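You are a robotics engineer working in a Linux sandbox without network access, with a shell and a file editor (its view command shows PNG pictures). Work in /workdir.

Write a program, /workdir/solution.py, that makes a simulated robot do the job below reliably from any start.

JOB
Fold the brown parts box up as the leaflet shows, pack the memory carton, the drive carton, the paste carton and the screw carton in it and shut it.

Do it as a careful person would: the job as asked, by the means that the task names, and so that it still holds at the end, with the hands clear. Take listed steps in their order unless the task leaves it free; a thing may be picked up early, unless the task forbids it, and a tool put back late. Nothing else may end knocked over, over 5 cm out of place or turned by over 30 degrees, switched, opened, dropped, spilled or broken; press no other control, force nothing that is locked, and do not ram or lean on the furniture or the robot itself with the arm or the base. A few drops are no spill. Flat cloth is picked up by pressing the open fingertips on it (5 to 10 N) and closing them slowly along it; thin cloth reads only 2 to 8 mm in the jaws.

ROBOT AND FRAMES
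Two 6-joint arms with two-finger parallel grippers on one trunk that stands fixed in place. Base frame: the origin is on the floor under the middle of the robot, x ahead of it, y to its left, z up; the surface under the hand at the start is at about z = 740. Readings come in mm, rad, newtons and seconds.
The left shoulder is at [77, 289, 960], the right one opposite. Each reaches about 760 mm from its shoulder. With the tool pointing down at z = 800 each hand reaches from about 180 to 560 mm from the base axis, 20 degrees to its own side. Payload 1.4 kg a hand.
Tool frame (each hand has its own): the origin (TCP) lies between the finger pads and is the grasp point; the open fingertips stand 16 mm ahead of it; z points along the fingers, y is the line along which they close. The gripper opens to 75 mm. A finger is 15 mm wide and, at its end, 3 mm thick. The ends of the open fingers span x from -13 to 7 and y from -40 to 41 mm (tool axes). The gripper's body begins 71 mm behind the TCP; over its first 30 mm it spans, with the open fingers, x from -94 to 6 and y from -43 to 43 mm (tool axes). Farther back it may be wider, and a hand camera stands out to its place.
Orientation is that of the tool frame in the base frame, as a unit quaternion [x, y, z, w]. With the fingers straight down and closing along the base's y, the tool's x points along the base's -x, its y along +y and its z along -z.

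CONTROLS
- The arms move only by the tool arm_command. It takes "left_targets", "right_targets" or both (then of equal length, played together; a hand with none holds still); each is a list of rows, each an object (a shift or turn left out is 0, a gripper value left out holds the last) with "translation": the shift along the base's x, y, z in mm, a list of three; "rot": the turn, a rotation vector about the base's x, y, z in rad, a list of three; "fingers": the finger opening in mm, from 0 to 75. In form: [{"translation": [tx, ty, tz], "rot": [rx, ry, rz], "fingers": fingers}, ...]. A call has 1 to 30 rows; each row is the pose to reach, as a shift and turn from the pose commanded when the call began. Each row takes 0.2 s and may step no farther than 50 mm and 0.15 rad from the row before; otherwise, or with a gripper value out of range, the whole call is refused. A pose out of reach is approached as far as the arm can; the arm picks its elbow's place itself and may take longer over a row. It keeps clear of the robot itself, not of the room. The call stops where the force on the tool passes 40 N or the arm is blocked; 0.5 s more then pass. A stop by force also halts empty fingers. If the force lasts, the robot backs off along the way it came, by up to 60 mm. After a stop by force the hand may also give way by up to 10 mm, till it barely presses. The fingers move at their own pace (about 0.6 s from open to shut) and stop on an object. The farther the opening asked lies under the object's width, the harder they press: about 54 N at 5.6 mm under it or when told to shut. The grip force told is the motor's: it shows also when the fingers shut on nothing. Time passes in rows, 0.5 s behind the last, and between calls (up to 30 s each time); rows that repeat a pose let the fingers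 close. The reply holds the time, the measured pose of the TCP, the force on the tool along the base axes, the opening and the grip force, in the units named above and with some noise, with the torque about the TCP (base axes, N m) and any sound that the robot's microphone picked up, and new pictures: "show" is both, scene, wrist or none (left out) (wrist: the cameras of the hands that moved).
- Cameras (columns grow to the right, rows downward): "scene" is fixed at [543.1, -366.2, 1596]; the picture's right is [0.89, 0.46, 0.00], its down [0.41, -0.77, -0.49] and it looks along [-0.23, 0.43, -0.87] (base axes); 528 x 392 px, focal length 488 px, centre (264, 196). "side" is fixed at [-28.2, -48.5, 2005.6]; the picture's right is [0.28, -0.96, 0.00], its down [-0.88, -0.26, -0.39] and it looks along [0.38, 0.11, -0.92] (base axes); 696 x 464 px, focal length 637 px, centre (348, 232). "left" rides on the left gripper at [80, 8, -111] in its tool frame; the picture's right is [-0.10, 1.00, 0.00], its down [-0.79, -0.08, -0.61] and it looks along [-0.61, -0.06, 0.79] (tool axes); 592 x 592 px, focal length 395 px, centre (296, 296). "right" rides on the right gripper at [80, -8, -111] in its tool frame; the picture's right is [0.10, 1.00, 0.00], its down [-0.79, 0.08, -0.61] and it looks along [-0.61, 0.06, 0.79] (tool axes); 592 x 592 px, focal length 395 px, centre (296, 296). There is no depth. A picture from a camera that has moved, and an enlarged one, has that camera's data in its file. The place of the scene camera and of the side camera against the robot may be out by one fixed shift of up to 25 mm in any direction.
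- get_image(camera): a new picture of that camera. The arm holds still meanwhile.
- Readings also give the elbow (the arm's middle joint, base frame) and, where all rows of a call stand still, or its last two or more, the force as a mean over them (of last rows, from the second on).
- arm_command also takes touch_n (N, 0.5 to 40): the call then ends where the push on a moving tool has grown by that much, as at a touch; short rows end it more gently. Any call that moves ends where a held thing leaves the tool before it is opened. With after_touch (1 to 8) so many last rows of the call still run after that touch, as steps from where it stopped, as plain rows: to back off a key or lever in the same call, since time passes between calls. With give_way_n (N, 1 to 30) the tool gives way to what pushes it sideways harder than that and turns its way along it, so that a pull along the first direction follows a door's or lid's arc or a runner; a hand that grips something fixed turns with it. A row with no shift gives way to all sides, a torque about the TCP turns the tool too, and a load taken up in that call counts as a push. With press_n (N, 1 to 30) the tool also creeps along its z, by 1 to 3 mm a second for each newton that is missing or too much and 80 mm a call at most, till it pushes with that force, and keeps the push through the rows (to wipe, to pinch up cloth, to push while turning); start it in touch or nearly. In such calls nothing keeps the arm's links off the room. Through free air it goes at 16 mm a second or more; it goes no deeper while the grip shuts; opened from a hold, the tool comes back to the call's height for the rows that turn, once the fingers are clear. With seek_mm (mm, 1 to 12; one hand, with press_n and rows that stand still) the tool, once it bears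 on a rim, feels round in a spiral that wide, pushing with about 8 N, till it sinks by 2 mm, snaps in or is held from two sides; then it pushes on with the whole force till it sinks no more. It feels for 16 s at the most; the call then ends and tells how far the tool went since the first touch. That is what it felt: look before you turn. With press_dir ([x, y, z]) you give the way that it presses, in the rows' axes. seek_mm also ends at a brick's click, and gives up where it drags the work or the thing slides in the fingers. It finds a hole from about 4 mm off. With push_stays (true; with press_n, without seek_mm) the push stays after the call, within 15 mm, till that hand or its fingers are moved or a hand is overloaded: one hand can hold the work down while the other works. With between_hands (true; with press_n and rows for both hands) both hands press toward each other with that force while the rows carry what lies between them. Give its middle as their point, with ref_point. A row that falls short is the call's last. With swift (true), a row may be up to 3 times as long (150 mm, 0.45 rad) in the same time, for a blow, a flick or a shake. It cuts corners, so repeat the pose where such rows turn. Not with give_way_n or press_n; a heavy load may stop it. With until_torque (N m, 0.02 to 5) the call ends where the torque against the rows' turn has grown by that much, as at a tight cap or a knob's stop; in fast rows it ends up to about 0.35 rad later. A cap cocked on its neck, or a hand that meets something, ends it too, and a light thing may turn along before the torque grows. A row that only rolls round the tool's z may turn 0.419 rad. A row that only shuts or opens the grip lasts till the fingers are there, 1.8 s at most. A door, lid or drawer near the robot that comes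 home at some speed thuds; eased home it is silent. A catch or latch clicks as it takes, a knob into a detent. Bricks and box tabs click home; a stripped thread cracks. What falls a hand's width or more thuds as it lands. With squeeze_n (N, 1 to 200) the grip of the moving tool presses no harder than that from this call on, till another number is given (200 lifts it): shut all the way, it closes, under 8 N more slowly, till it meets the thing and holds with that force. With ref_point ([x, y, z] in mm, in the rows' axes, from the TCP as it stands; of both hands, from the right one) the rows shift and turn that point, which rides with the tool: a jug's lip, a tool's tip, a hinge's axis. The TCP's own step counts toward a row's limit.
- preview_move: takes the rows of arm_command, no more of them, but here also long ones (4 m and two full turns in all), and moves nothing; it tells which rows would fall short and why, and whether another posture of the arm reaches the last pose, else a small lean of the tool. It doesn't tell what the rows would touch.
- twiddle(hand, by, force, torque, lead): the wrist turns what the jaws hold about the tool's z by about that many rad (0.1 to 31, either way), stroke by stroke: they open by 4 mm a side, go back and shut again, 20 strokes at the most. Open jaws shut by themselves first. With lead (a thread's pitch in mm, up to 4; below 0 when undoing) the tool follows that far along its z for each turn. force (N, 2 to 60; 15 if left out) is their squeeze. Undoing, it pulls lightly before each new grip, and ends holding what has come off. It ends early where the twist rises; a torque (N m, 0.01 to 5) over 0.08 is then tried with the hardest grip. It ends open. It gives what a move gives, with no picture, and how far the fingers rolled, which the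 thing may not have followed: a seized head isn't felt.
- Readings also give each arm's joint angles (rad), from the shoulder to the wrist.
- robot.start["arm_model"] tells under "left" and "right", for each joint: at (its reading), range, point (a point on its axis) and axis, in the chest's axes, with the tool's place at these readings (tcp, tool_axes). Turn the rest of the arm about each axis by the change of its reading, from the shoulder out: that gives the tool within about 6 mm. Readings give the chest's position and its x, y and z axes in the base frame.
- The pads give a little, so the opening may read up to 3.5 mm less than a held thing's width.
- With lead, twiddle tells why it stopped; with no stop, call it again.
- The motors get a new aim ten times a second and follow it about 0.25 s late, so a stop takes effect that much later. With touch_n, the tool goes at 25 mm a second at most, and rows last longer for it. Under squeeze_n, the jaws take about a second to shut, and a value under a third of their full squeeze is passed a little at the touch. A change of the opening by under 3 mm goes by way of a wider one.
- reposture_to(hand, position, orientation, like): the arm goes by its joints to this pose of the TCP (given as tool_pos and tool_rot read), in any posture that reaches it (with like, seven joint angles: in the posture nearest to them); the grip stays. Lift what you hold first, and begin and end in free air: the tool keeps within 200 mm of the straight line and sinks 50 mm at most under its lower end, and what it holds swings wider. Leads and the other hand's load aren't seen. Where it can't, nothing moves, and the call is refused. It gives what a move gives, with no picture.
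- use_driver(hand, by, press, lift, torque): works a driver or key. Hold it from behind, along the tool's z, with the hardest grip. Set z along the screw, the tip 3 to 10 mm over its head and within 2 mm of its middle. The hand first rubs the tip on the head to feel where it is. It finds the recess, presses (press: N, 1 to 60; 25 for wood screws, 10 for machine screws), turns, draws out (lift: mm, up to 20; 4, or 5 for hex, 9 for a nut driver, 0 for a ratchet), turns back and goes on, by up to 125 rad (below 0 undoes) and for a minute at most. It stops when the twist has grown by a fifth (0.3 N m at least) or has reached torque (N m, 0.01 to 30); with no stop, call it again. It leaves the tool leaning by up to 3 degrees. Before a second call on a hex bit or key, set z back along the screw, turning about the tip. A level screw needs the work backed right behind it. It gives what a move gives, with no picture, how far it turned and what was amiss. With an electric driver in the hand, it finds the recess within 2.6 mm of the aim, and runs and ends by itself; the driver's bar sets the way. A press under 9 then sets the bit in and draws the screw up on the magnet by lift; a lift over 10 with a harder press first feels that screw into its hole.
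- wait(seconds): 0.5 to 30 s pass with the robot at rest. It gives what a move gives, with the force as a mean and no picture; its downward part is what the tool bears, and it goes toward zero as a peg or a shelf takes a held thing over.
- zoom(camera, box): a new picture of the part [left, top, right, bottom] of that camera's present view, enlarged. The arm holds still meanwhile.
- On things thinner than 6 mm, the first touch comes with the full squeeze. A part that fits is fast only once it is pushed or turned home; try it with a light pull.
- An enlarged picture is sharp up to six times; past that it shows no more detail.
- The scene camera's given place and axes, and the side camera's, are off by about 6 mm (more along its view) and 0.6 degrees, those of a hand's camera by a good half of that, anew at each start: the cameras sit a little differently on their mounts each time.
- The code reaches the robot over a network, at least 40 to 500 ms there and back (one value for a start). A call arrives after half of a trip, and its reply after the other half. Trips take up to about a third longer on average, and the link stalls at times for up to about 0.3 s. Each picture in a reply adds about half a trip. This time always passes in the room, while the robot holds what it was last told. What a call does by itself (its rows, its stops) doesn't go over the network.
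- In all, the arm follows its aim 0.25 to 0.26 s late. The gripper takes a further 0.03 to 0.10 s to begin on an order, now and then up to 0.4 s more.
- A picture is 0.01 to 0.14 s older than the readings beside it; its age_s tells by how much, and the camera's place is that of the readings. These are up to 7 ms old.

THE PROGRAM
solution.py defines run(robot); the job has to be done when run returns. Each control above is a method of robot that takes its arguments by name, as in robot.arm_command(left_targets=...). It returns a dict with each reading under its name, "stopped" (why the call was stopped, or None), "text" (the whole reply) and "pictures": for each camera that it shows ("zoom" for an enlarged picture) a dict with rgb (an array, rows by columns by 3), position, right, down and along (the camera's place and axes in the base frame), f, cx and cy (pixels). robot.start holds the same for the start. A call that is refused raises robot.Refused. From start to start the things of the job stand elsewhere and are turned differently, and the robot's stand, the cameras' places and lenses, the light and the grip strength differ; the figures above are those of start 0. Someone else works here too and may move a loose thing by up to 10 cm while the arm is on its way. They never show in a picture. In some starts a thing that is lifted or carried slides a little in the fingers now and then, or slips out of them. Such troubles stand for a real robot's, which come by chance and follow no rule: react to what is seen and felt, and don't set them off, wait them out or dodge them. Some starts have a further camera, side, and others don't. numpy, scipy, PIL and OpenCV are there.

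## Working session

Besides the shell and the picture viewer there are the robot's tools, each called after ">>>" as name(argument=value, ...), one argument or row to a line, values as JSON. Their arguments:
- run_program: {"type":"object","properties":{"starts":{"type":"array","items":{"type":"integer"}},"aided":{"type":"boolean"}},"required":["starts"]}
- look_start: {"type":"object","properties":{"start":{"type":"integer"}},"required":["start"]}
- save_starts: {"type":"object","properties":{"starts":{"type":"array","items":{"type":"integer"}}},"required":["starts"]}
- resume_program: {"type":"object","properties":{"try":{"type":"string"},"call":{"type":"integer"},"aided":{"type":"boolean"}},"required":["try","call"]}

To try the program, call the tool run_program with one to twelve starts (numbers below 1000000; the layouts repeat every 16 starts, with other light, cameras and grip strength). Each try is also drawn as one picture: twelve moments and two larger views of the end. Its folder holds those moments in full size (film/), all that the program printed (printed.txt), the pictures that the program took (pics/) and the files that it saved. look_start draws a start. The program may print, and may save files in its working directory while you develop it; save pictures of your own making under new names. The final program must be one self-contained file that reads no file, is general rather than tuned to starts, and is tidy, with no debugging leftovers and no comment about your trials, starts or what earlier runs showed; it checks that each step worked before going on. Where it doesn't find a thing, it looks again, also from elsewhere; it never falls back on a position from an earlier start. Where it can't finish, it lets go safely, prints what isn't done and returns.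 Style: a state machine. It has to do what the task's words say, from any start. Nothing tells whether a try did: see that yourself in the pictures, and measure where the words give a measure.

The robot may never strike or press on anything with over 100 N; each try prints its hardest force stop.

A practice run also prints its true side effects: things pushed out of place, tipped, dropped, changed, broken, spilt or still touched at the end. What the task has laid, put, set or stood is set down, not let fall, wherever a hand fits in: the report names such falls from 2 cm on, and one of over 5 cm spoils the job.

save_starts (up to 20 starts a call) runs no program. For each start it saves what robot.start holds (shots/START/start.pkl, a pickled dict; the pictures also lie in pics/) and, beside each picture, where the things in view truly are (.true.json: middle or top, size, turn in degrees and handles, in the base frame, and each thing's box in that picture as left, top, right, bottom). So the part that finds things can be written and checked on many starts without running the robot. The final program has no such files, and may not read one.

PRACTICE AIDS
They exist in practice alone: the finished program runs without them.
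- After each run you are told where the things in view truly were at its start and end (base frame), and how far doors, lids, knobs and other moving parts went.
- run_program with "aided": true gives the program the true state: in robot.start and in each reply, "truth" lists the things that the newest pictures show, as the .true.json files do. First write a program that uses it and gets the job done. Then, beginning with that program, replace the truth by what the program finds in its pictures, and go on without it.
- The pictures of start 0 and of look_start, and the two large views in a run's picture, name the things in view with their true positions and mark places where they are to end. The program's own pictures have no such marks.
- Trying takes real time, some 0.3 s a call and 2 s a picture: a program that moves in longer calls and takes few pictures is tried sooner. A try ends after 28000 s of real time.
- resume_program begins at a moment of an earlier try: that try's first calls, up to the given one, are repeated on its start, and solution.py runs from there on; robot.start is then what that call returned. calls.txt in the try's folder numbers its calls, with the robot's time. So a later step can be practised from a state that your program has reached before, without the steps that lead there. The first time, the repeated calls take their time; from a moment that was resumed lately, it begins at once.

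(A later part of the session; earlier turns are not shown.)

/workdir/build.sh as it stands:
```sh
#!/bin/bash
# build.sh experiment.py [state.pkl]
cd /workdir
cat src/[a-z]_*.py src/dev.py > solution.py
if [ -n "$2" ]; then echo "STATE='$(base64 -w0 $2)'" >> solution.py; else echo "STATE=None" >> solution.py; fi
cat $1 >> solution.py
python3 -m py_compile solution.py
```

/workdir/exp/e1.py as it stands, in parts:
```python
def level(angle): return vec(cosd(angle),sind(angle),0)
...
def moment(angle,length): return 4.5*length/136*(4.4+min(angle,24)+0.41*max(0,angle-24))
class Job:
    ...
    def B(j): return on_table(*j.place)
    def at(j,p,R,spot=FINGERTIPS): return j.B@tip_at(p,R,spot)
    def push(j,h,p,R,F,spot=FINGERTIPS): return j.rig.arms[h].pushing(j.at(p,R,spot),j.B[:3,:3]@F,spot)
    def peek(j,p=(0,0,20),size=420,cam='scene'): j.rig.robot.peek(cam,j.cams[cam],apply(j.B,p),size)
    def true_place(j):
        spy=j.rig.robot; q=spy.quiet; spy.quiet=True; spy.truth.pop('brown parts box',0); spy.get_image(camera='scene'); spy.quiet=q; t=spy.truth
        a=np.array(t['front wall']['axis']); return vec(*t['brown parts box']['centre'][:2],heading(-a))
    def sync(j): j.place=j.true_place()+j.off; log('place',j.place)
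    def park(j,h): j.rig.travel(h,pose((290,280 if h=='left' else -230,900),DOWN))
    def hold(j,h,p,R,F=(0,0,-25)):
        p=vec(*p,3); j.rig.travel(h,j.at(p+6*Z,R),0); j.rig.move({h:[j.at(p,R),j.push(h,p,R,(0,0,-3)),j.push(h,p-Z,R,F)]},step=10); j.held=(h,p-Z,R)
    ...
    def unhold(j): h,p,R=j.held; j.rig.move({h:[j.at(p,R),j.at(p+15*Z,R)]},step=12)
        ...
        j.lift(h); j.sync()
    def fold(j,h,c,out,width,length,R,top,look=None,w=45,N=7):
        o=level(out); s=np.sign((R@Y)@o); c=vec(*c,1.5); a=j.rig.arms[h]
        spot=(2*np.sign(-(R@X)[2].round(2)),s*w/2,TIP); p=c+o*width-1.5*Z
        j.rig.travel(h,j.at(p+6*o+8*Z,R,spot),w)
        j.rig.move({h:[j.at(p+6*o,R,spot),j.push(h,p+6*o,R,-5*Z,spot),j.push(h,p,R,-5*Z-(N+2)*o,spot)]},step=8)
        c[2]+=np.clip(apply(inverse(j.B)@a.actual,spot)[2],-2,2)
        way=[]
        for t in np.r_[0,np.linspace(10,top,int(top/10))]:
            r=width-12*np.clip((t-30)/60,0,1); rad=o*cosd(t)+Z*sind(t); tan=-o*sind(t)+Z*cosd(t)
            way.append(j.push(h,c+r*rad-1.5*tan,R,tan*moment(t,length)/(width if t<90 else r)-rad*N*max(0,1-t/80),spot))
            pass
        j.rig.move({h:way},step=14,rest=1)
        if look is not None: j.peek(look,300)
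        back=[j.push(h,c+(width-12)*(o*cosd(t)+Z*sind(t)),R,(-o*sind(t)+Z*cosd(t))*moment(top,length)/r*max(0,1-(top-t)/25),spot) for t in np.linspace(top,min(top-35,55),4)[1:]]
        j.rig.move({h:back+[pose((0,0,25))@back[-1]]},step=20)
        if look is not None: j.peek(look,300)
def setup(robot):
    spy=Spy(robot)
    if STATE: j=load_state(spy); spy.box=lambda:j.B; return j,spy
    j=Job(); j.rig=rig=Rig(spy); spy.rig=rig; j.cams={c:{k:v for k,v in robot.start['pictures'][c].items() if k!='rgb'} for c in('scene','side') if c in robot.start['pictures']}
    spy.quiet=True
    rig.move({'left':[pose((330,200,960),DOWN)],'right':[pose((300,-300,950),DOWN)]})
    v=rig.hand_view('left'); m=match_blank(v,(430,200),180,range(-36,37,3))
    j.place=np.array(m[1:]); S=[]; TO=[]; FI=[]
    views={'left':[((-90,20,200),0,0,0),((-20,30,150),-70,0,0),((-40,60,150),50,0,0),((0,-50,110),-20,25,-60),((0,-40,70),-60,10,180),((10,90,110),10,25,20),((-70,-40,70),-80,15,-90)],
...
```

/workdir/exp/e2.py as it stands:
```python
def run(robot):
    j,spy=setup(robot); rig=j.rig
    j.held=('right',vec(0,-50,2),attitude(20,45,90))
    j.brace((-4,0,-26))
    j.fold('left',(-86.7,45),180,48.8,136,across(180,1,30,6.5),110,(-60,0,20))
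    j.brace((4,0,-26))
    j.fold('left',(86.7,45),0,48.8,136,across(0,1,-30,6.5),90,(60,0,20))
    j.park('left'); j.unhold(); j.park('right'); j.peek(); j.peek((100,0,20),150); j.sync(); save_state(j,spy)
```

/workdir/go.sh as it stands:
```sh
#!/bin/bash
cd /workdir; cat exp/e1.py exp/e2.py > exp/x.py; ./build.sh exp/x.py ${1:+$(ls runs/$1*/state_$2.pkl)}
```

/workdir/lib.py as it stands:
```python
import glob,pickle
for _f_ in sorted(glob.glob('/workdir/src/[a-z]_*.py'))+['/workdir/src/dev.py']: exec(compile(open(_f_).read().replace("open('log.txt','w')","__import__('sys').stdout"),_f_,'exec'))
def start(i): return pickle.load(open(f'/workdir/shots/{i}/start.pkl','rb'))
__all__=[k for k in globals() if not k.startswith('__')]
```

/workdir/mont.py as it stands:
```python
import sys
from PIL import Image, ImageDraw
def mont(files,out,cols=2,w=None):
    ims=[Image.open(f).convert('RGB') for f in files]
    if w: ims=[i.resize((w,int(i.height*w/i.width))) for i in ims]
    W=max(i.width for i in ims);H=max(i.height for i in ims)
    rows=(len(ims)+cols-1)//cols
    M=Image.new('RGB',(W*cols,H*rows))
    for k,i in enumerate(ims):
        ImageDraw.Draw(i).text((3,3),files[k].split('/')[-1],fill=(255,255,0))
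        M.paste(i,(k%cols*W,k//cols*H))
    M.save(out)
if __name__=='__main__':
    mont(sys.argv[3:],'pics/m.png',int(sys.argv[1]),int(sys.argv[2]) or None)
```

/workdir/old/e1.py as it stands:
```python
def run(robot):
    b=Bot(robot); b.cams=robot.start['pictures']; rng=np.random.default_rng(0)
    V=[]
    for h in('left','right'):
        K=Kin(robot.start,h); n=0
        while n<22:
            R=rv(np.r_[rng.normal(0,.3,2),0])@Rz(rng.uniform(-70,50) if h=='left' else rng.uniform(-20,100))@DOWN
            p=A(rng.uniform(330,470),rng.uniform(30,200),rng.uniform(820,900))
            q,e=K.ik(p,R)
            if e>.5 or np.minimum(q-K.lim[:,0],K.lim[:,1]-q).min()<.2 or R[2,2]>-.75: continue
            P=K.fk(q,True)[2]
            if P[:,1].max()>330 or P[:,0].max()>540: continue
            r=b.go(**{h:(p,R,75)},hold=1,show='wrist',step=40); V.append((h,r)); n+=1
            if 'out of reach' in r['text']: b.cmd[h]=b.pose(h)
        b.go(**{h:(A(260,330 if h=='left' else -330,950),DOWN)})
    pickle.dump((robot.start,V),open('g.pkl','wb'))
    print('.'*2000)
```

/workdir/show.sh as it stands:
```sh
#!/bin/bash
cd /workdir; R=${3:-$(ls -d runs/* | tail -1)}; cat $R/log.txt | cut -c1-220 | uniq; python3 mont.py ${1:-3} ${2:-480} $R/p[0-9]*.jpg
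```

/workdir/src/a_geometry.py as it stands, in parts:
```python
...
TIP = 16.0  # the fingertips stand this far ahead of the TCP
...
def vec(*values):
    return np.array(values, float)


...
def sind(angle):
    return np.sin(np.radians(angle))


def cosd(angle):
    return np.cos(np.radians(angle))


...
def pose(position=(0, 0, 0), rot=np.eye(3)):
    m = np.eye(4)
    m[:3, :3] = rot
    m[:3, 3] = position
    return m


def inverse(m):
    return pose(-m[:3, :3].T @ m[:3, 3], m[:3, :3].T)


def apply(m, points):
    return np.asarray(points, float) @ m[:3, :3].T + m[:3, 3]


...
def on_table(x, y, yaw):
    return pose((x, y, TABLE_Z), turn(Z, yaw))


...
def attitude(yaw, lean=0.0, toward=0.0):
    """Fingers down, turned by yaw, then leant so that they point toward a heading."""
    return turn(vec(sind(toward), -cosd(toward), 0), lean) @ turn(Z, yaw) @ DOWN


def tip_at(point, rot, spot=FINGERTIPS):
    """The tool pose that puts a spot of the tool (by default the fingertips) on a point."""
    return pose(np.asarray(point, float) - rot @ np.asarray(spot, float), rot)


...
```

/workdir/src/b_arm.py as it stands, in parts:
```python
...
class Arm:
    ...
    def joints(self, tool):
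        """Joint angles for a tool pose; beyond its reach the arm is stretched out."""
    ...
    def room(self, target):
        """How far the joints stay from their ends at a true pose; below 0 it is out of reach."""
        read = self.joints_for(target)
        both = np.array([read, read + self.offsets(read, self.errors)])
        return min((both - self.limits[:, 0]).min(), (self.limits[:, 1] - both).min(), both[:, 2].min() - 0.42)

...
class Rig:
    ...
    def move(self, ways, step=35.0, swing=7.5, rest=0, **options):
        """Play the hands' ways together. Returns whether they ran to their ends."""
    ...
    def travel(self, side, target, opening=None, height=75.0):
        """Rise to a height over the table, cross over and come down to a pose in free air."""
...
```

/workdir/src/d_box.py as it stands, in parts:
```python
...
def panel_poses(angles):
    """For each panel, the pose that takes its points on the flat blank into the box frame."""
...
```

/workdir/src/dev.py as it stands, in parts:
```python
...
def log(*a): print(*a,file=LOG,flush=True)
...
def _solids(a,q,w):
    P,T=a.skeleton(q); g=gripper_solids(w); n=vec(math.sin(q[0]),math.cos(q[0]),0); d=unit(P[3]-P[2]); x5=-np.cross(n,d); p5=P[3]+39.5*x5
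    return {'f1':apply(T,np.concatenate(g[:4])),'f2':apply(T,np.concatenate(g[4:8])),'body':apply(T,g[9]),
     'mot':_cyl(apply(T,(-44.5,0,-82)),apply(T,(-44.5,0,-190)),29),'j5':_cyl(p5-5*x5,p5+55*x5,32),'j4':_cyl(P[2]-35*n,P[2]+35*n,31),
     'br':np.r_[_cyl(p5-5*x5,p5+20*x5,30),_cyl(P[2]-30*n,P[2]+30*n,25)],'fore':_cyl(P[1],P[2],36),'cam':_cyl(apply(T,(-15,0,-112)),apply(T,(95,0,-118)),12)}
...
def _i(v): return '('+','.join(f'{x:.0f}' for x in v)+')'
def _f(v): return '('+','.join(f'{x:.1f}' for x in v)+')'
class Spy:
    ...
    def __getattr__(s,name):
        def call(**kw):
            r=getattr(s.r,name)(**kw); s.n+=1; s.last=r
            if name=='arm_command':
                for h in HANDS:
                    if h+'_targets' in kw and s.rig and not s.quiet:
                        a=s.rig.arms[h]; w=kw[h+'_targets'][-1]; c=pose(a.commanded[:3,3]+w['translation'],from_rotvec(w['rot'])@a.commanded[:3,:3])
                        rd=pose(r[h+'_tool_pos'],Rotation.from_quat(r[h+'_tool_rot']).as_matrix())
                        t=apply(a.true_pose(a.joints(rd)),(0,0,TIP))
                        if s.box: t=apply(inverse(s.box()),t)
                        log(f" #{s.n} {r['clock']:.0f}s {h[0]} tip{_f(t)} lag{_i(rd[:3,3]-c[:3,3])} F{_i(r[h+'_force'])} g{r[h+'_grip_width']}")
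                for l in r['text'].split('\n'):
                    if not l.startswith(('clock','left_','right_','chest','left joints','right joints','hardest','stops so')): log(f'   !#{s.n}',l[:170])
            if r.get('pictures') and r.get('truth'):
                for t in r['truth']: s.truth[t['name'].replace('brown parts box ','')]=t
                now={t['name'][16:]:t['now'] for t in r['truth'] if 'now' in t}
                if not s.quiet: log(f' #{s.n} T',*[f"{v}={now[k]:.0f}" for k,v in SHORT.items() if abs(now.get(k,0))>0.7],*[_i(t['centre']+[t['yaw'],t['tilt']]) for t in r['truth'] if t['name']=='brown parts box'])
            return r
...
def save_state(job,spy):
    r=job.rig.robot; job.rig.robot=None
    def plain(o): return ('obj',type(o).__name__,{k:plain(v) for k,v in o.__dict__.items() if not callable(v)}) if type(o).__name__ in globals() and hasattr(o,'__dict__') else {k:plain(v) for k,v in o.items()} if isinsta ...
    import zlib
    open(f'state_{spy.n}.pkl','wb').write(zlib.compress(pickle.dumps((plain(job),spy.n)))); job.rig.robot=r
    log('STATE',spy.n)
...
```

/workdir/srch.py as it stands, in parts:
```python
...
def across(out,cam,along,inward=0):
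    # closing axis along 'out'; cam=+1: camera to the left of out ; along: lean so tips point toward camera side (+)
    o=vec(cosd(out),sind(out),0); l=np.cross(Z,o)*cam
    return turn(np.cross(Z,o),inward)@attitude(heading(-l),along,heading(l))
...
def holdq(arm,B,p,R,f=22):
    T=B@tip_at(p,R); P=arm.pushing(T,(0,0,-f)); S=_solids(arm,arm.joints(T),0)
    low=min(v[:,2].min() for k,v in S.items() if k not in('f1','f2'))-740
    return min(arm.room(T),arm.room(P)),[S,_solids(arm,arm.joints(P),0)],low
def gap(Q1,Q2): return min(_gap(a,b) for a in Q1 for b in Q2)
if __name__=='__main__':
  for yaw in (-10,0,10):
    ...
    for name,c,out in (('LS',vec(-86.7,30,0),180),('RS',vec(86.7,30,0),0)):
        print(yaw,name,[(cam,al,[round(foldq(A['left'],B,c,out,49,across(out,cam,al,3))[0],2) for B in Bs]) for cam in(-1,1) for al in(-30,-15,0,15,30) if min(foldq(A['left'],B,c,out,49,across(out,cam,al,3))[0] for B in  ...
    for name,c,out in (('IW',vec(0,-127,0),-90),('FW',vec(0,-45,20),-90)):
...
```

```bash
cd /workdir
cat > s2.py <<'E'
from srch import *
Bs=[on_table(x,y,0) for x,y in ((370,150),(444,150))]
def wayq(arm,B,pts,R,w=0):
    T=[B@tip_at(p,R) for p in pts]; return min(arm.room(t) for t in T),[_solids(arm,arm.joints(t),w) for t in T]
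def fmt(r): return str(r).replace('np.float64','').replace('np.int64','')
def best(name,wh,pts,H,cands,w=0,n=4):
    res=[]
    for key,R in cands:
        if min(A[wh].room(B@tip_at(p,R)) for B in Bs for p in pts)<0.15: continue
        W=[wayq(A[wh],B,pts,R,w) for B in Bs]; g=min(gap(a[1],h[1]) for a,h in zip(W,H)); room=min(a[0] for a in W)
        res.append((min(g[0],70)+min(room,0.3)*100-key[1]*0.3,g,round(room,2),key))
    for r in sorted(res,reverse=True)[:n]: print(name,fmt(r[1:]))
def ear(su,sv): return [(su*(95-44*sind(t)),sv*(68+44*cosd(t)),24) for t in (-25,45,100,150)]
C=[((y,l,t),attitude(y,l,t)) for y in range(-150,181,30) for l in (0,15,25) for t in (range(-180,180,30) if l else [0])]
if __name__=='__main__':
  H=[holdq(A['right'],B,(0,-50,3),attitude(20,45,90),25) for B in Bs]
  best('LB','left',ear(-1,1),H,C); best('RB','left',ear(1,1),H,C)
  for p,key in (((0,35),(-20,45,-90)),((40,35),(-20,45,-90)),((40,35),(-90,35,-90)),((40,35),(-40,45,-110))):
    H=[holdq(A['left'],B,(*p,3),attitude(*key),25) for B in Bs]; print(p,key,fmt([(round(h[0],2),round(h[2])) for h in H]))
    best('LF','right',ear(-1,-1),H,C,n=2); best('RF','right',ear(1,-1),H,C,n=2)
    for u in (0,-40): best(f'FW{u}','right',[(u,-160,0),(u,-68,55),(u,-55,25)],H,[((c,abs(al),al,i),across(-90,c,al,i)) for c in(-1,1) for al in (-45,-30,-15,0,15,30,45) for i in (0,-15)],75,2)
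E
time python3 s2.py
```

```text
Traceback (most recent call last):
  File "/workdir/s2.py", line 17, in <module>
    best('LB','left',ear(-1,1),H,C); best('RB','left',ear(1,1),H,C)
    ~~~~^^^^^^^^^^^^^^^^^^^^^^^^^^^
  File "/workdir/s2.py", line 10, in best
    W=[wayq(A[wh],B,pts,R,w) for B in Bs]; g=min(gap(a[1],h[1]) for a,h in zip(W,H)); room=min(a[0] for a in W)
       ~~~~^^^^^^^^^^^^^^^^^
  File "/workdir/s2.py", line 4, in wayq
    T=[B@tip_at(p,R) for p in pts]; return min(arm.room(t) for t in T),[_solids(arm,arm.joints(t),w) for t in T]
                                                                        ^^^^^^^
NameError: name '_solids' is not defined

real	0m0.537s
user	0m0.591s
sys	0m0.069s
```

```bash
cd /workdir; sed -i '1a from lib import *' s2.py; time python3 s2.py
```

```text
LB ((85, 'body', 'body'), (0.5), (60, 0, 0))
LB ((79, 'body', 'body'), (0.57), (30, 0, 0))
LB ((102, 'body', 'body'), (0.43), (30, 15, -60))
LB ((101, 'f1', 'f2'), (0.51), (60, 15, -90))
RB ((71, 'cam', 'body'), (0.65), (60, 15, -60))
RB ((83, 'f1', 'f2'), (0.81), (60, 25, -60))
RB ((81, 'cam', 'body'), (0.42), (90, 25, -90))
RB ((77, 'cam', 'body'), (0.41), (90, 25, -60))
(0, 35) (-20, 45, -90) [((0.75), 28), ((0.75), 28)]
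LF ((89, 'body', 'body'), (0.58), (-30, 15, 60))
LF ((89, 'body', 'body'), (0.36), (150, 15, 60))
RF ((70, 'f2', 'f1'), (0.27), (-60, 25, 60))
RF ((56, 'cam', 'body'), (0.24), (-60, 25, 30))
FW0 ((49, 'f2', 'f1'), (0.86), (-1, 45, -45, 0))
FW0 ((43, 'f2', 'body'), (0.65), (-1, 30, -30, 0))
FW-40 ((62, 'f2', 'f1'), (0.83), (-1, 45, -45, 0))
FW-40 ((56, 'f2', 'body'), (0.85), (-1, 30, -30, 0))
(40, 35) (-20, 45, -90) [((0.75), 28), ((0.75), 28)]
LF ((108, 'body', 'body'), (0.58), (-30, 15, 60))
LF ((107, 'body', 'body'), (0.54), (-30, 15, 30))
RF ((58, 'f2', 'f1'), (0.27), (-60, 25, 60))
RF ((58, 'f2', 'f1'), (0.24), (-60, 25, 30))
FW0 ((62, 'f2', 'f1'), (0.86), (-1, 45, -45, 0))
FW0 ((56, 'f2', 'body'), (0.65), (-1, 30, -30, 0))
FW-40 ((68, 'f2', 'body'), (0.85), (-1, 30, -30, 0))
FW-40 ((79, 'f2', 'body'), (0.83), (-1, 45, -45, 0))
(40, 35) (-90, 35, -90) [((0.65), 48), ((0.62), 48)]
LF ((72, 'body', 'body'), (0.4), (150, 25, 30))
LF ((67, 'body', 'body'), (0.35), (150, 25, 60))
RF ((20, 'cam', 'body'), (0.27), (-60, 25, 60))
RF ((2, 'cam', 'body'), (0.24), (-60, 25, 30))
FW0 ((0, 'f2', 'body'), (0.65), (-1, 30, -30, 0))
FW0 ((0, 'f2', 'body'), (0.86), (-1, 45, -45, 0))
FW-40 ((17, 'f2', 'body'), (0.83), (-1, 45, -45, 0))
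FW-40 ((0, 'f2', 'body'), (0.43), (-1, 15, -15, 0))
(40, 35) (-40, 45, -110) [((0.53), 28), ((0.13), 28)]
LF ((106, 'body', 'body'), (0.61), (-30, 15, 90))
LF ((105, 'j5', 'fore'), (0.58), (-30, 15, 60))
RF ((49, 'f2', 'f1'), (0.27), (-60, 25, 60))
RF ((48, 'f2', 'f1'), (0.24), (-60, 25, 30))
FW0 ((64, 'f2', 'f1'), (0.86), (-1, 45, -45, 0))
FW0 ((49, 'f2', 'body'), (0.65), (-1, 30, -30, 0))
FW-40 ((68, 'j5', 'fore'), (0.85), (-1, 30, -30, 0))
FW-40 ((79, 'j5', 'fore'), (0.83), (-1, 45, -45, 0))
real	0m27.702s
user	0m27.770s
sys	0m0.116s
```

```bash
cd /workdir; python3 - <<'E'
s=open('exp/e1.py').read()
s=s.replace('''        j.rig.move({h:[j.at(p+6*o,R,spot),j.push(h,p+6*o,R,-5*Z,spot),j.push(h,p,R,-5*Z-(N+2)*o,spot)]},step=8)
        c[2]+=np.clip(apply(inverse(j.B)@a.actual,spot)[2],-2,2)
''','''        j.rig.move({h:[j.at(p+6*o,R,spot),j.push(h,p+6*o-3*Z,R,-6*Z,spot)]},step=6)
        dz=np.clip(apply(inverse(j.B)@a.actual,spot)[2],-3,3); c[2]+=dz; p[2]+=dz
        j.rig.move({h:[j.push(h,p,R,-5*Z-(N+2)*o,spot)]},step=10)
        log('dz',dz,apply(inverse(j.B)@a.actual,spot))
''')
s=s.replace("def setup",'''    def ear(j,h,su,sv,R,top=150):
        name=('left' if su<0 else 'right'); pts=[]
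        for t in np.r_[-20,np.linspace(0,top,11),top-25,top-50,top-85]:
            P=panel_poses({name+' side':63+min(max(t,0),90)/90*12,name+(' front ear' if sv<0 else ' back ear'):t})[name+(' front ear' if sv<0 else ' back ear')]
            p=apply(P,(su*(86.7+20),sv*(68+42),-5-8*max(0,1-abs(t)/60))); n=P[:3,2]*(1,1,0); p[2]=np.clip(p[2],18,34)
            pts.append(j.push(h,p,R,n*moment(t,45)/42*(t>0 and len(pts)<12)))
        j.rig.travel(h,pts[0],0); j.rig.move({h:pts[1:12]},step=14); j.peek((su*70,sv*70,20),200); j.rig.move({h:pts[12:]},step=20); j.peek((su*70,sv*70,20),200)
def setup''')
open('exp/e1.py','w').write(s)
open('exp/e2.py','w').write('''def run(robot):
    j,spy=setup(robot); rig=j.rig
    j.hold('right',(-30,-50),attitude(20,45,90),(4,0,-26))
    j.fold('left',(86.7,45),0,48.8,136,across(0,1,-30,6.5),115,(60,0,20))
    j.park('left'); j.unhold(); j.park('right'); j.sync()
    j.hold('left',(-20,35),attitude(-20,45,-90),(0,-2,-22))
    save_state(j,spy)
    j.ear('right',-1,-1,attitude(-30,15,60))
    j.ear('right',1,-1,attitude(-60,25,60))
    j.park('right'); j.peek((0,-60,20),250); j.peek((70,-60,20),80); j.sync(); save_state(j,spy)
''')
s=open('src/dev.py').read()
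s=s.replace("if abs(now.get(k,0))>0.7]","if abs(now.get(k,0))>1.5]")
open('src/dev.py','w').write(s)
E
./go.sh 026_start3 88
```

```text
(no output)
```

>>> resume_program(
  try="runs/026_start3",
  call=88,
  aided=true,
)

```text
start 3: the program ran to its end; ended at 193 s after 29 calls; force stops 0; side effects: parcel is still touched; picture: runs/027_start3/film.png
truly, at the start (base frame, mm): brown parts box middle [459.0, 149.0, 741.0], turned -1.0 degrees; memory carton middle [562.0, -151.0, 749.0], turned 95.0 degrees; brown parts box inside top [459.0, 151.0, 743.0], turned -1.0 degrees; drive carton middle [674.0, -203.0, 749.0], turned 27.0 degrees; paste carton middle [597.0, -272.0, 750.0], turned 3.0 degrees; screw carton middle [416.0, -141.0, 750.0], turned 48.0 degrees; yellow tray middle [455.0, -330.0, 752.0], turned -90.0 degrees; brown parts box left side middle [347.0, 151.0, 741.0], turned to -0.0 degrees (shut 90.0, open 0.0); brown parts box left front ear middle [346.0, 53.0, 741.0], turned to -0.0 degrees (shut 90.0, open 0.0); thumb screw middle [433.0, -440.0, 789.0], turned -90.0 degrees; brown parts box left back ear middle [349.0, 247.0, 741.0], turned to 0.0 degrees (shut 90.0, open 0.0); brown parts box front wall middle [457.0, 53.0, 741.0], turned to -0.0 degrees (shut 90.0, open 0.0); thumb screw middle [517.0, -440.0, 789.0], turned -90.0 degrees; brown parts box inner wall middle [457.0, -2.0, 741.0], turned to 0.0 degrees (shut 90.0, open 0.0); brown parts box wall top middle [457.0, 25.0, 741.0], turned to -0.0 degrees (shut 90.0, open 0.0); cracked fan middle [565.0, -335.0, 747.0], turned -82.0 degrees
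truly, at the end (base frame, mm): brown parts box middle [446.0, 151.0, 741.0], turned 3.0 degrees; memory carton middle [562.0, -151.0, 749.0], turned 95.0 degrees; brown parts box inside top [446.0, 152.0, 743.0], turned 3.0 degrees; drive carton middle [674.0, -203.0, 749.0], turned 27.0 degrees; paste carton middle [597.0, -272.0, 750.0], turned 3.0 degrees; screw carton middle [416.0, -141.0, 750.0], turned 48.0 degrees; brown parts box back wall middle [441.0, 247.0, 741.0], turned to 0.1 degrees (shut 90.0, open 0.0); brown parts box left side middle [346.0, 146.0, 762.0], turned to 56.0 degrees (shut 90.0, open 0.0); brown parts box left back ear middle [341.0, 241.0, 762.0], turned to 0.1 degrees (shut 90.0, open 0.0); brown parts box left front ear middle [373.0, 72.0, 778.0], turned to 76.7 degrees (shut 90.0, open 0.0); brown parts box right side middle [557.0, 156.0, 742.0], turned to 0.0 degrees (shut 90.0, open 0.0); brown parts box right back ear middle [552.0, 252.0, 742.0], turned to 0.1 degrees (shut 90.0, open 0.0); brown parts box front wall middle [451.0, 55.0, 742.0], turned to 0.5 degrees (shut 90.0, open 0.0); brown parts box lid middle [436.0, 338.0, 742.0], turned to -0.1 degrees (shut 90.0, open 0.0); brown parts box left lid wing middle [336.0, 336.0, 742.0], turned to 0.0 degrees (shut 90.0, open 0.0); brown parts box wall top middle [452.0, 27.0, 742.0], turned to 0.1 degrees (shut 90.0, open 0.0)
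truly, parts that move: brown parts box left side turns from 90 (shut) to 0 (open) degrees: -0 at the start, -0.2 to 125.6 on the way, 56 at the end; brown parts box left front ear turns from 90 (shut) to 0 (open) degrees: -0 at the start, -3.5 to 150.8 on the way, 76.7 at the end; brown parts box left back ear turns from 90 (shut) to 0 (open) degrees: 0 at the start, 0 to 0.1 on the way, 0.1 at the end; brown parts box front wall turns from 90 (shut) to 0 (open) degrees: -0 at the start, -0 to 0.5 on the way, 0.5 at the end; brown parts box inner wall turns from 90 (shut) to 0 (open) degrees: 0 at the start, 0 to 0 on the way, -0 at the end; brown parts box wall top turns from 90 (shut) to 0 (open) degrees: -0 at the start, -0 to 0.1 on the way, 0.1 at the end; brown parts box right front ear turns from 90 (shut) to 0 (open) degrees: 0 at the start, 0 to 0.6 on the way, 0.5 at the end; brown parts box right side turns from 90 (shut) to 0 (open) degrees: 0.1 at the start, 0 to 0.1 on the way, 0 at the end
```

```bash
cd /workdir; ./show.sh 4 400
```

```text
 #89 144s r tip(-29.7,-52.0,9.9) lag(0,-2,1) F(0,0,2) g0.0
 #90 147s r tip(-33.3,-57.5,-4.6) lag(-5,40,42) F(-3,-0,25) g0.0
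 #91 150s l tip(120.6,44.3,11.7) lag(1,1,0) F(6,-0,-2) g45.1
 #92 152s l tip(119.7,44.0,4.0) lag(3,-4,9) F(5,1,12) g45.0
 #93 154s l tip(109.0,44.3,5.0) lag(45,-5,1) F(11,0,6) g46.1
dz 0.4977574949076278 [131.1  46.3   1.1]
 #94 157s l tip(7.3,47.9,38.9) lag(-1,-1,-1) F(6,1,-0) g45.1
 #95 T LS=63 (443,150,741,1,0)
 #96 159s l tip(86.1,43.4,57.9) lag(1,0,-3) F(6,-1,-2) g45.1
 #97 T LS=63 (443,150,741,1,0)
 #98 163s l tip(-152.7,130.2,142.9) lag(0,-2,-1) F(5,-2,0) g45.1
 #99 165s r tip(-31.1,-50.1,16.1) lag(-1,-0,-1) F(1,0,-2) g0.0
 #100 169s r tip(-152.6,-377.3,145.4) lag(1,1,1) F(4,2,0) g0.0
place [441.9 150.2   1.2]
 #102 171s l tip(-19.5,36.0,9.0) lag(1,1,0) F(-4,-1,2) g0.0
 #103 173s l tip(-19.7,36.7,0.4) lag(-8,-24,28) F(-3,1,20) g0.0
STATE 103
 #104 176s r tip(-131.0,-105.5,21.7) lag(-12,-2,3) F(-4,-1,6) g0.0
 #105 180s r tip(-72.4,-32.3,31.0) lag(3,-0,2) F(-4,-6,0) g0.0
 #106 T LS=56 LF=151 (446,151,741,3,0)
 #107 181s r tip(-59.4,-92.8,28.8) lag(0,-1,-3) F(6,6,-2) g0.0
 #108 T LS=56 LF=77 (446,151,741,3,0)
 #109 184s r tip(119.4,-103.9,19.2) lag(1,-0,1) F(1,0,2) g0.0
 #110 188s r tip(77.6,-27.6,38.3) lag(0,1,4) F(-9,-7,1) g0.0
 #111 T LS=56 LF=77 (446,151,741,3,0)
 #112 189s r tip(58.6,-92.6,29.7) lag(-1,-1,-2) F(7,5,-2) g0.0
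 #113 T LS=56 LF=77 (446,151,741,3,0)
 #114 193s r tip(-159.1,-375.5,142.4) lag(1,1,-2) F(4,1,0) g0.0
 #115 T LS=56 LF=77 (446,151,741,3,0)
 #116 T LS=56 LF=77 (446,151,741,3,0)
place [443.9 151.2   3. ]
STATE 117
```

View /workdir/pics/m.png

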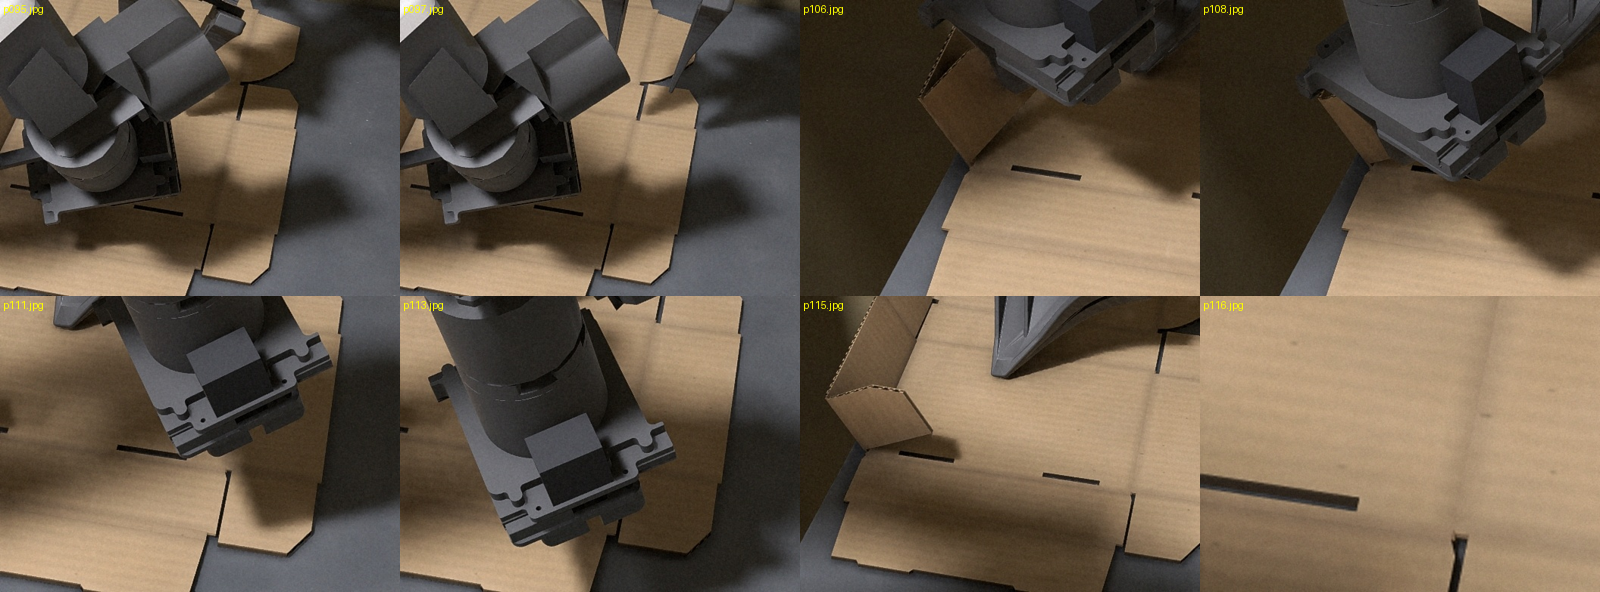

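```bash
cd /workdir; cat > exp/e2.py <<'E'
def run(robot):
    j,spy=setup(robot); rig=j.rig; spy.quiet=True
    j.hold('right',(-45,-60),attitude(20,45,90),(3,0,-28))
    h='left'; a=rig.arms[h]; o=X
    def ang():
        spy.truth.pop('right side',0); j.peek((115,50,10),90,'side')
        return spy.truth.get('right side',{}).get('now')
    for cam,al,inw,N,D,step in ((1,-30,6.5,4,4,9),(1,-30,6.5,4,4,2),(1,-30,12,6,4,4),(1,-10,6.5,4,4,4),(1,-10,6.5,8,4,4),(1,-10,4,6,4,4),(1,-10,12,6,4,4),(1,-10,6.5,6,4,12),(1,-10,20,6,4,4)):
        R=across(0,cam,al,inw); w=45; s=np.sign((R@Y)@o); spot=(5*np.sign(-(R@X)[2].round(2)),s*w/2,TIP); p=vec(135.5,58,0)
        rig.travel(h,j.at(p+5*o+8*Z,R,spot),w,height=20)
        rig.move({h:[j.at(p+5*o,R,spot),j.push(h,p+5*o-3*Z,R,-5*Z,spot)]},step=6)
        s0=apply(inverse(j.B)@a.actual,spot); p[2]=s0[2]
        rig.move({h:[j.push(h,p,R,-D*Z-(N+1)*o,spot)]},step=10); s1=apply(inverse(j.B)@a.actual,spot); F=a.force
        rig.move({h:[j.push(h,p+12*Z-o,R,Z-N*o,spot)]},step=step); s2=apply(inverse(j.B)@a.actual,spot)
        log(cam,al,inw,N,D,step,_f(s0),_f(s1),_i(F),_f(s2),ang())
        rig.move({h:[j.at(p+12*Z+10*o,R,spot),j.at(p+25*Z+10*o,R,spot),j.at(p+25*Z-10*o,R,spot),j.push(h,p-10*o,R,-5*Z,spot),j.at(p+15*Z-10*o,R,spot)]},step=15)
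        j.place=j.true_place()+j.off
E
./go.sh 026_start3 88
```

```text
(no output)
```

>>> resume_program(
  try="runs/026_start3",
  call=88,
  aided=true,
)

```text
start 3: the program crashed; ended at 154 s after 7 calls; force stops 0; side effects: parcel is still touched; parcel right side is still touched; picture: runs/028_start3/film.png
truly, at the start (base frame, mm): brown parts box middle [459.0, 149.0, 741.0], turned -1.0 degrees; memory carton middle [562.0, -151.0, 749.0], turned 95.0 degrees; brown parts box inside top [459.0, 151.0, 743.0], turned -1.0 degrees; drive carton middle [674.0, -203.0, 749.0], turned 27.0 degrees; paste carton middle [597.0, -272.0, 750.0], turned 3.0 degrees; screw carton middle [416.0, -141.0, 750.0], turned 48.0 degrees; yellow tray middle [455.0, -330.0, 752.0], turned -90.0 degrees; brown parts box left side middle [347.0, 151.0, 741.0], turned to -0.0 degrees (shut 90.0, open 0.0); brown parts box left front ear middle [346.0, 53.0, 741.0], turned to -0.0 degrees (shut 90.0, open 0.0); thumb screw middle [433.0, -440.0, 789.0], turned -90.0 degrees; brown parts box left back ear middle [349.0, 247.0, 741.0], turned to 0.0 degrees (shut 90.0, open 0.0); brown parts box front wall middle [457.0, 53.0, 741.0], turned to -0.0 degrees (shut 90.0, open 0.0); thumb screw middle [517.0, -440.0, 789.0], turned -90.0 degrees; brown parts box inner wall middle [457.0, -2.0, 741.0], turned to 0.0 degrees (shut 90.0, open 0.0); brown parts box wall top middle [457.0, 25.0, 741.0], turned to -0.0 degrees (shut 90.0, open 0.0); cracked fan middle [565.0, -335.0, 747.0], turned -82.0 degrees
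truly, at the end (base frame, mm): brown parts box middle [445.0, 149.0, 743.0], turned 0.0 degrees; memory carton middle [562.0, -151.0, 749.0], turned 95.0 degrees; brown parts box inside top [445.0, 150.0, 745.0], turned 0.0 degrees; drive carton middle [674.0, -203.0, 749.0], turned 27.0 degrees; paste carton middle [597.0, -272.0, 750.0], turned 3.0 degrees; screw carton middle [416.0, -141.0, 750.0], turned 48.0 degrees; brown parts box right back ear middle [556.0, 244.0, 748.0], turned to 0.1 degrees (shut 90.0, open 0.0); brown parts box front wall middle [445.0, 52.0, 742.0], turned to 2.0 degrees (shut 90.0, open 0.0); brown parts box left front ear middle [347.0, 51.0, 763.0], turned to -0.1 degrees (shut 90.0, open 0.0); brown parts box right side middle [556.0, 149.0, 745.0], turned to 4.9 degrees (shut 90.0, open 0.0); brown parts box wall top middle [445.0, 25.0, 742.0], turned to 0.1 degrees (shut 90.0, open 0.0); brown parts box inner wall middle [445.0, -3.0, 742.0], turned to -0.0 degrees (shut 90.0, open 0.0); brown parts box left side middle [347.0, 148.0, 765.0], turned to 63.1 degrees (shut 90.0, open 0.0); brown parts box back wall middle [445.0, 245.0, 745.0], turned to -0.9 degrees (shut 90.0, open 0.0); brown parts box right lid wing middle [546.0, 339.0, 747.0], turned to 0.0 degrees (shut 90.0, open 0.0); brown parts box right front ear middle [556.0, 51.0, 744.0], turned to 1.4 degrees (shut 90.0, open 0.0)
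truly, parts that move: brown parts box left side turns from 90 (shut) to 0 (open) degrees: -0 at the start, -0 to 63.1 on the way, 63.1 at the end; brown parts box left front ear turns from 90 (shut) to 0 (open) degrees: -0 at the start, -0.1 to -0 on the way, -0.1 at the end; brown parts box left back ear turns from 90 (shut) to 0 (open) degrees: 0 at the start, 0 to 0.1 on the way, 0.1 at the end; brown parts box front wall turns from 90 (shut) to 0 (open) degrees: -0 at the start, -0 to 2 on the way, 2 at the end; brown parts box inner wall turns from 90 (shut) to 0 (open) degrees: 0 at the start, 0 to 0 on the way, -0 at the end; brown parts box wall top turns from 90 (shut) to 0 (open) degrees: -0 at the start, -0 to 0.1 on the way, 0.1 at the end; brown parts box left lid wing turns from 90 (shut) to 0 (open) degrees: 0 at the start, 0 to 0 on the way, 0 at the end; brown parts box back wall turns from 90 (shut) to 0 (open) degrees: -0 at the start, -0.9 to -0 on the way, -0.9 at the end
Traceback (most recent call last):
  File "solution.py", line 808, in run
    rig.move({h:[j.at(p+12*Z+10*o,R,spot),j.at(p+25*Z+10*o,R,spot),j.at(p+25*Z-10*o,R,spot),j.push(h,p-10*o,R,-5*Z,spot),j.at(p+15*Z-10*o,R,spot)]},step=15)
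    ~~~~~~~~^^^^^^^^^^^^^^^^^^^^^^^^^^^^^^^^^^^^^^^^^^^^^^^^^^^^^^^^^^^^^^^^^^^^^^^^^^^^^^^^^^^^^^^^^^^^^^^^^^^^^^^^^^^^^^^^^^^^^^^^^^^^^^^^^^^^^^^^^^^^^^^^
  File "solution.py", line 274, in move
    rows = self.rows(ways, step, swing)
  File "solution.py", line 267, in rows
    raise Trouble(f"the {side} hand can't reach {np.round(target[:3, 3])}")
<run_path>.Trouble: the left hand can't reach [568. 210. 771.]
```

```bash
cd /workdir; ./show.sh 5 300
```

```text
1 -30 6.5 4 4 9 (139.7,59.6,-0.3) (132.8,59.6,0.2) (10,1,5) (132.7,60.2,9.2) 4.9
```

```bash
cd /workdir; cat > exp/e2.py <<'E'
def run(robot):
    j,spy=setup(robot); rig=j.rig; spy.quiet=True
    j.hold('right',(-35,-45),attitude(20,45,90),(3,0,-28))
    h='left'; a=rig.arms[h]; o=X
    def ang():
        spy.truth.pop('right side',0); j.peek((115,50,10),90,'side')
        return spy.truth.get('right side',{}).get('now')
    for cam,al,inw,N,D,step in ((1,-30,6.5,8,5,9),(1,-30,6.5,8,10,9),(1,-30,6.5,4,4,9),(1,-30,6.5,4,4,2),(1,-30,6.5,2,2,9),(1,-35,12,4,4,9),(1,-35,12,8,5,9),(1,-30,4,5,4,9),(1,-30,6.5,6,4,9)):
      try:
        R=across(0,cam,al,inw); w=45; s=np.sign((R@Y)@o); spot=(5*np.sign(-(R@X)[2].round(2)),s*w/2,TIP); p=vec(135.5,48,0)
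        rig.travel(h,j.at(p+5*o+8*Z,R,spot),w,height=20); a0=ang()
        rig.move({h:[j.at(p+5*o,R,spot),j.push(h,p+5*o-3*Z,R,-5*Z,spot)]},step=6)
        s0=apply(inverse(j.B)@a.actual,spot); p[2]=s0[2]
        rig.move({h:[j.push(h,p,R,-D*Z-(N+1)*o,spot)]},step=10); s1=apply(inverse(j.B)@a.actual,spot); F=a.force
        rig.move({h:[j.push(h,p+12*Z-o,R,Z-N*o,spot),j.push(h,p+22*Z-5*o,R,Z-N*o,spot)]},step=step); s2=apply(inverse(j.B)@a.actual,spot)
        log(cam,al,inw,N,D,step,_f(s0),_f(s1),_i(F),_f(s2),a0,ang())
        rig.move({h:[j.at(p+22*Z,R,spot),j.at(p+25*Z-10*o,R,spot),j.push(h,p-10*o,R,-5*Z,spot),j.at(p+15*Z-10*o,R,spot)]},step=15)
        j.place=j.true_place()+j.off
      except Trouble as e: log(e)
E
./go.sh 026_start3 88
```

```text
(no output)
```

>>> resume_program(
  try="runs/026_start3",
  call=88,
  aided=true,
)

```text
start 3: the program ran to its end; ended at 207 s after 58 calls; force stops 0; side effects: parcel is still touched; picture: runs/029_start3/film.png
truly, at the start (base frame, mm): brown parts box middle [459.0, 149.0, 741.0], turned -1.0 degrees; memory carton middle [562.0, -151.0, 749.0], turned 95.0 degrees; brown parts box inside top [459.0, 151.0, 743.0], turned -1.0 degrees; drive carton middle [674.0, -203.0, 749.0], turned 27.0 degrees; paste carton middle [597.0, -272.0, 750.0], turned 3.0 degrees; screw carton middle [416.0, -141.0, 750.0], turned 48.0 degrees; yellow tray middle [455.0, -330.0, 752.0], turned -90.0 degrees; brown parts box left side middle [347.0, 151.0, 741.0], turned to -0.0 degrees (shut 90.0, open 0.0); brown parts box left front ear middle [346.0, 53.0, 741.0], turned to -0.0 degrees (shut 90.0, open 0.0); thumb screw middle [433.0, -440.0, 789.0], turned -90.0 degrees; brown parts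 box left back ear middle [349.0, 247.0, 741.0], turned to 0.0 degrees (shut 90.0, open 0.0); brown parts box front wall middle [457.0, 53.0, 741.0], turned to -0.0 degrees (shut 90.0, open 0.0); thumb screw middle [517.0, -440.0, 789.0], turned -90.0 degrees; brown parts box inner wall middle [457.0, -2.0, 741.0], turned to 0.0 degrees (shut 90.0, open 0.0); brown parts box wall top middle [457.0, 25.0, 741.0], turned to -0.0 degrees (shut 90.0, open 0.0); cracked fan middle [565.0, -335.0, 747.0], turned -82.0 degrees
truly, at the end (base frame, mm): brown parts box middle [439.0, 152.0, 741.0], turned 4.0 degrees; memory carton middle [562.0, -151.0, 749.0], turned 95.0 degrees; brown parts box inside top [439.0, 153.0, 743.0], turned 4.0 degrees; drive carton middle [674.0, -203.0, 749.0], turned 27.0 degrees; paste carton middle [597.0, -272.0, 750.0], turned 3.0 degrees; screw carton middle [416.0, -141.0, 750.0], turned 48.0 degrees; brown parts box front wall middle [446.0, 56.0, 742.0], turned to 0.4 degrees (shut 90.0, open 0.0); brown parts box right back ear middle [543.0, 255.0, 744.0], turned to 0.2 degrees (shut 90.0, open 0.0); brown parts box right side middle [550.0, 160.0, 744.0], turned to 6.4 degrees (shut 90.0, open 0.0); brown parts box left front ear middle [349.0, 47.0, 763.0], turned to -0.1 degrees (shut 90.0, open 0.0); brown parts box wall top middle [448.0, 28.0, 742.0], turned to 0.1 degrees (shut 90.0, open 0.0); brown parts box left side middle [342.0, 144.0, 763.0], turned to 62.9 degrees (shut 90.0, open 0.0); brown parts box inner wall middle [450.0, 0.0, 742.0], turned to -0.0 degrees (shut 90.0, open 0.0); brown parts box back wall middle [432.0, 248.0, 742.0], turned to 0.0 degrees (shut 90.0, open 0.0); brown parts box right lid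 wing middle [525.0, 349.0, 742.0], turned to 0.0 degrees (shut 90.0, open 0.0); brown parts box right front ear middle [557.0, 63.0, 744.0], turned to 0.5 degrees (shut 90.0, open 0.0)
truly, parts that move: brown parts box left side turns from 90 (shut) to 0 (open) degrees: -0 at the start, -0 to 63.1 on the way, 62.9 at the end; brown parts box left front ear turns from 90 (shut) to 0 (open) degrees: -0 at the start, -0.1 to -0 on the way, -0.1 at the end; brown parts box left back ear turns from 90 (shut) to 0 (open) degrees: 0 at the start, 0 to 0.1 on the way, 0.1 at the end; brown parts box front wall turns from 90 (shut) to 0 (open) degrees: -0 at the start, -0 to 0.5 on the way, 0.4 at the end; brown parts box inner wall turns from 90 (shut) to 0 (open) degrees: 0 at the start, 0 to 0 on the way, -0 at the end; brown parts box wall top turns from 90 (shut) to 0 (open) degrees: -0 at the start, -0 to 0.1 on the way, 0.1 at the end; brown parts box left lid wing turns from 90 (shut) to 0 (open) degrees: 0 at the start, 0 to 0 on the way, 0 at the end; brown parts box back wall turns from 90 (shut) to 0 (open) degrees: -0 at the start, -0 to -0 on the way, 0 at the end
```

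```bash
cd /workdir; ./show.sh 5 300
```

```text
1 -30 6.5 8 5 9 (140.5,49.3,-0.2) (130.7,49.7,-0.5) (12,0,6) (93.5,52.7,19.0) 0.0 0.0
1 -30 6.5 8 10 9 (140.0,48.8,-0.4) (132.6,47.8,-1.6) (12,-0,8) (125.1,51.0,19.4) -0.0 20.8
1 -30 6.5 4 4 9 (141.1,48.2,-0.7) (136.3,47.1,-0.1) (9,0,5) (129.4,47.0,17.6) 3.6 22.3
1 -30 6.5 4 4 2 (140.6,48.8,-0.5) (136.4,47.4,-0.1) (10,0,4) (128.9,47.7,17.9) 4.3 23.5
1 -30 6.5 2 2 9 (140.3,49.0,-0.4) (137.3,47.7,0.4) (10,-0,3) (131.0,48.5,18.2) 5.1 21.1
the left hand can't reach [555. 214. 768.]
1 -30 4 5 4 9 (139.6,48.5,-0.3) (132.6,48.0,-0.2) (11,-0,4) (127.7,47.9,18.8) 5.1 26.0
1 -30 6.5 6 4 9 (139.9,48.6,-0.8) (133.7,47.5,-0.6) (11,-1,7) (127.3,47.3,18.1) 6.0 25.8
```

```bash
cd /workdir; python3 - <<'E'
s=open('exp/e1.py').read()
i=s.index("    def fold("); k=s.index("    def ear(")
s=s[:i]+'''    def fold(j,h,c,out,width,length,R,top,look=None,w=45,N=4.5):
        o=level(out); s=np.sign((R@Y)@o); c=vec(*c,1.5); a=j.rig.arms[h]
        spot=(5*np.sign(-(R@X)[2].round(2)),s*w/2,TIP); p=c+o*width-1.5*Z
        def arc(t,share=1):
            r=width-12*np.clip((t-30)/60,0,1); rad=o*cosd(t)+Z*sind(t); tan=-o*sind(t)+Z*cosd(t)
            return j.push(h,c+r*rad-1.5*tan,R,share*(tan*moment(t,length)/(width if t<90 else r)*0.8-rad*N*max(0,1-t/80)),spot)
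        for k in range(3):
            j.rig.travel(h,j.at(p+5*o+8*Z,R,spot),w,height=75 if k==0 else 30)
            j.rig.move({h:[j.at(p+5*o,R,spot),j.push(h,p+5*o-3*Z,R,-5*Z,spot)]},step=6)
            dz=np.clip(apply(inverse(j.B)@a.actual,spot)[2],-3,3)*Z
            j.rig.move({h:[j.push(h,p+dz,R,-3*Z-(N+1)*o,spot),j.push(h,p+dz,R,-8*Z-N*o,spot),arc(10),arc(20),arc(30),arc(40)]},step=11)
            got=apply(inverse(j.B)@a.actual,spot); lag=(got-apply(inverse(j.B)@a.aim,spot))@o; log('dz',dz[2],got,lag)
            if lag>7: break
        j.rig.move({h:[arc(t) for t in np.linspace(40,top,int((top-40)/10)+2)[1:]]},step=14,rest=1)
        if look is not None: j.peek(look,300)
        back=[arc(top-15,0.4),arc(top-30,0),arc(max(top*0.59-16,20),0)]
        j.rig.move({h:back+[pose((0,0,25))@back[-1]]},step=20)
        if look is not None: j.peek(look,300)
'''+s[k:]
s=s.replace("cam='scene'","cam='side'")
open('exp/e1.py','w').write(s)
open('exp/e2.py','w').write('''def run(robot):
    j,spy=setup(robot); rig=j.rig
    j.hold('right',(-30,-50),attitude(20,45,90),(4,0,-26))
    j.fold('left',(86.7,45),0,48.8,136,across(0,1,-30,6.5),117,(90,0,20))
    j.park('left'); j.unhold(); j.park('right'); j.sync()
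    j.hold('left',(-20,35),attitude(-20,45,-90),(0,-2,-22))
    j.ear('right',-1,-1,attitude(-30,15,60))
    j.ear('right',1,-1,attitude(-60,25,60))
    j.park('right'); j.sync(); save_state(j,spy)
    j.fold('right',(-15,-71.5),-90,101,172,across(-90,-1,-35,6.5),70,(0,-70,20),N=3.5)
    j.park('right'); j.peek((0,-60,20),250,'scene'); j.sync(); save_state(j,spy)
''')
E
./go.sh 026_start3 88
```

```text
(no output)
```

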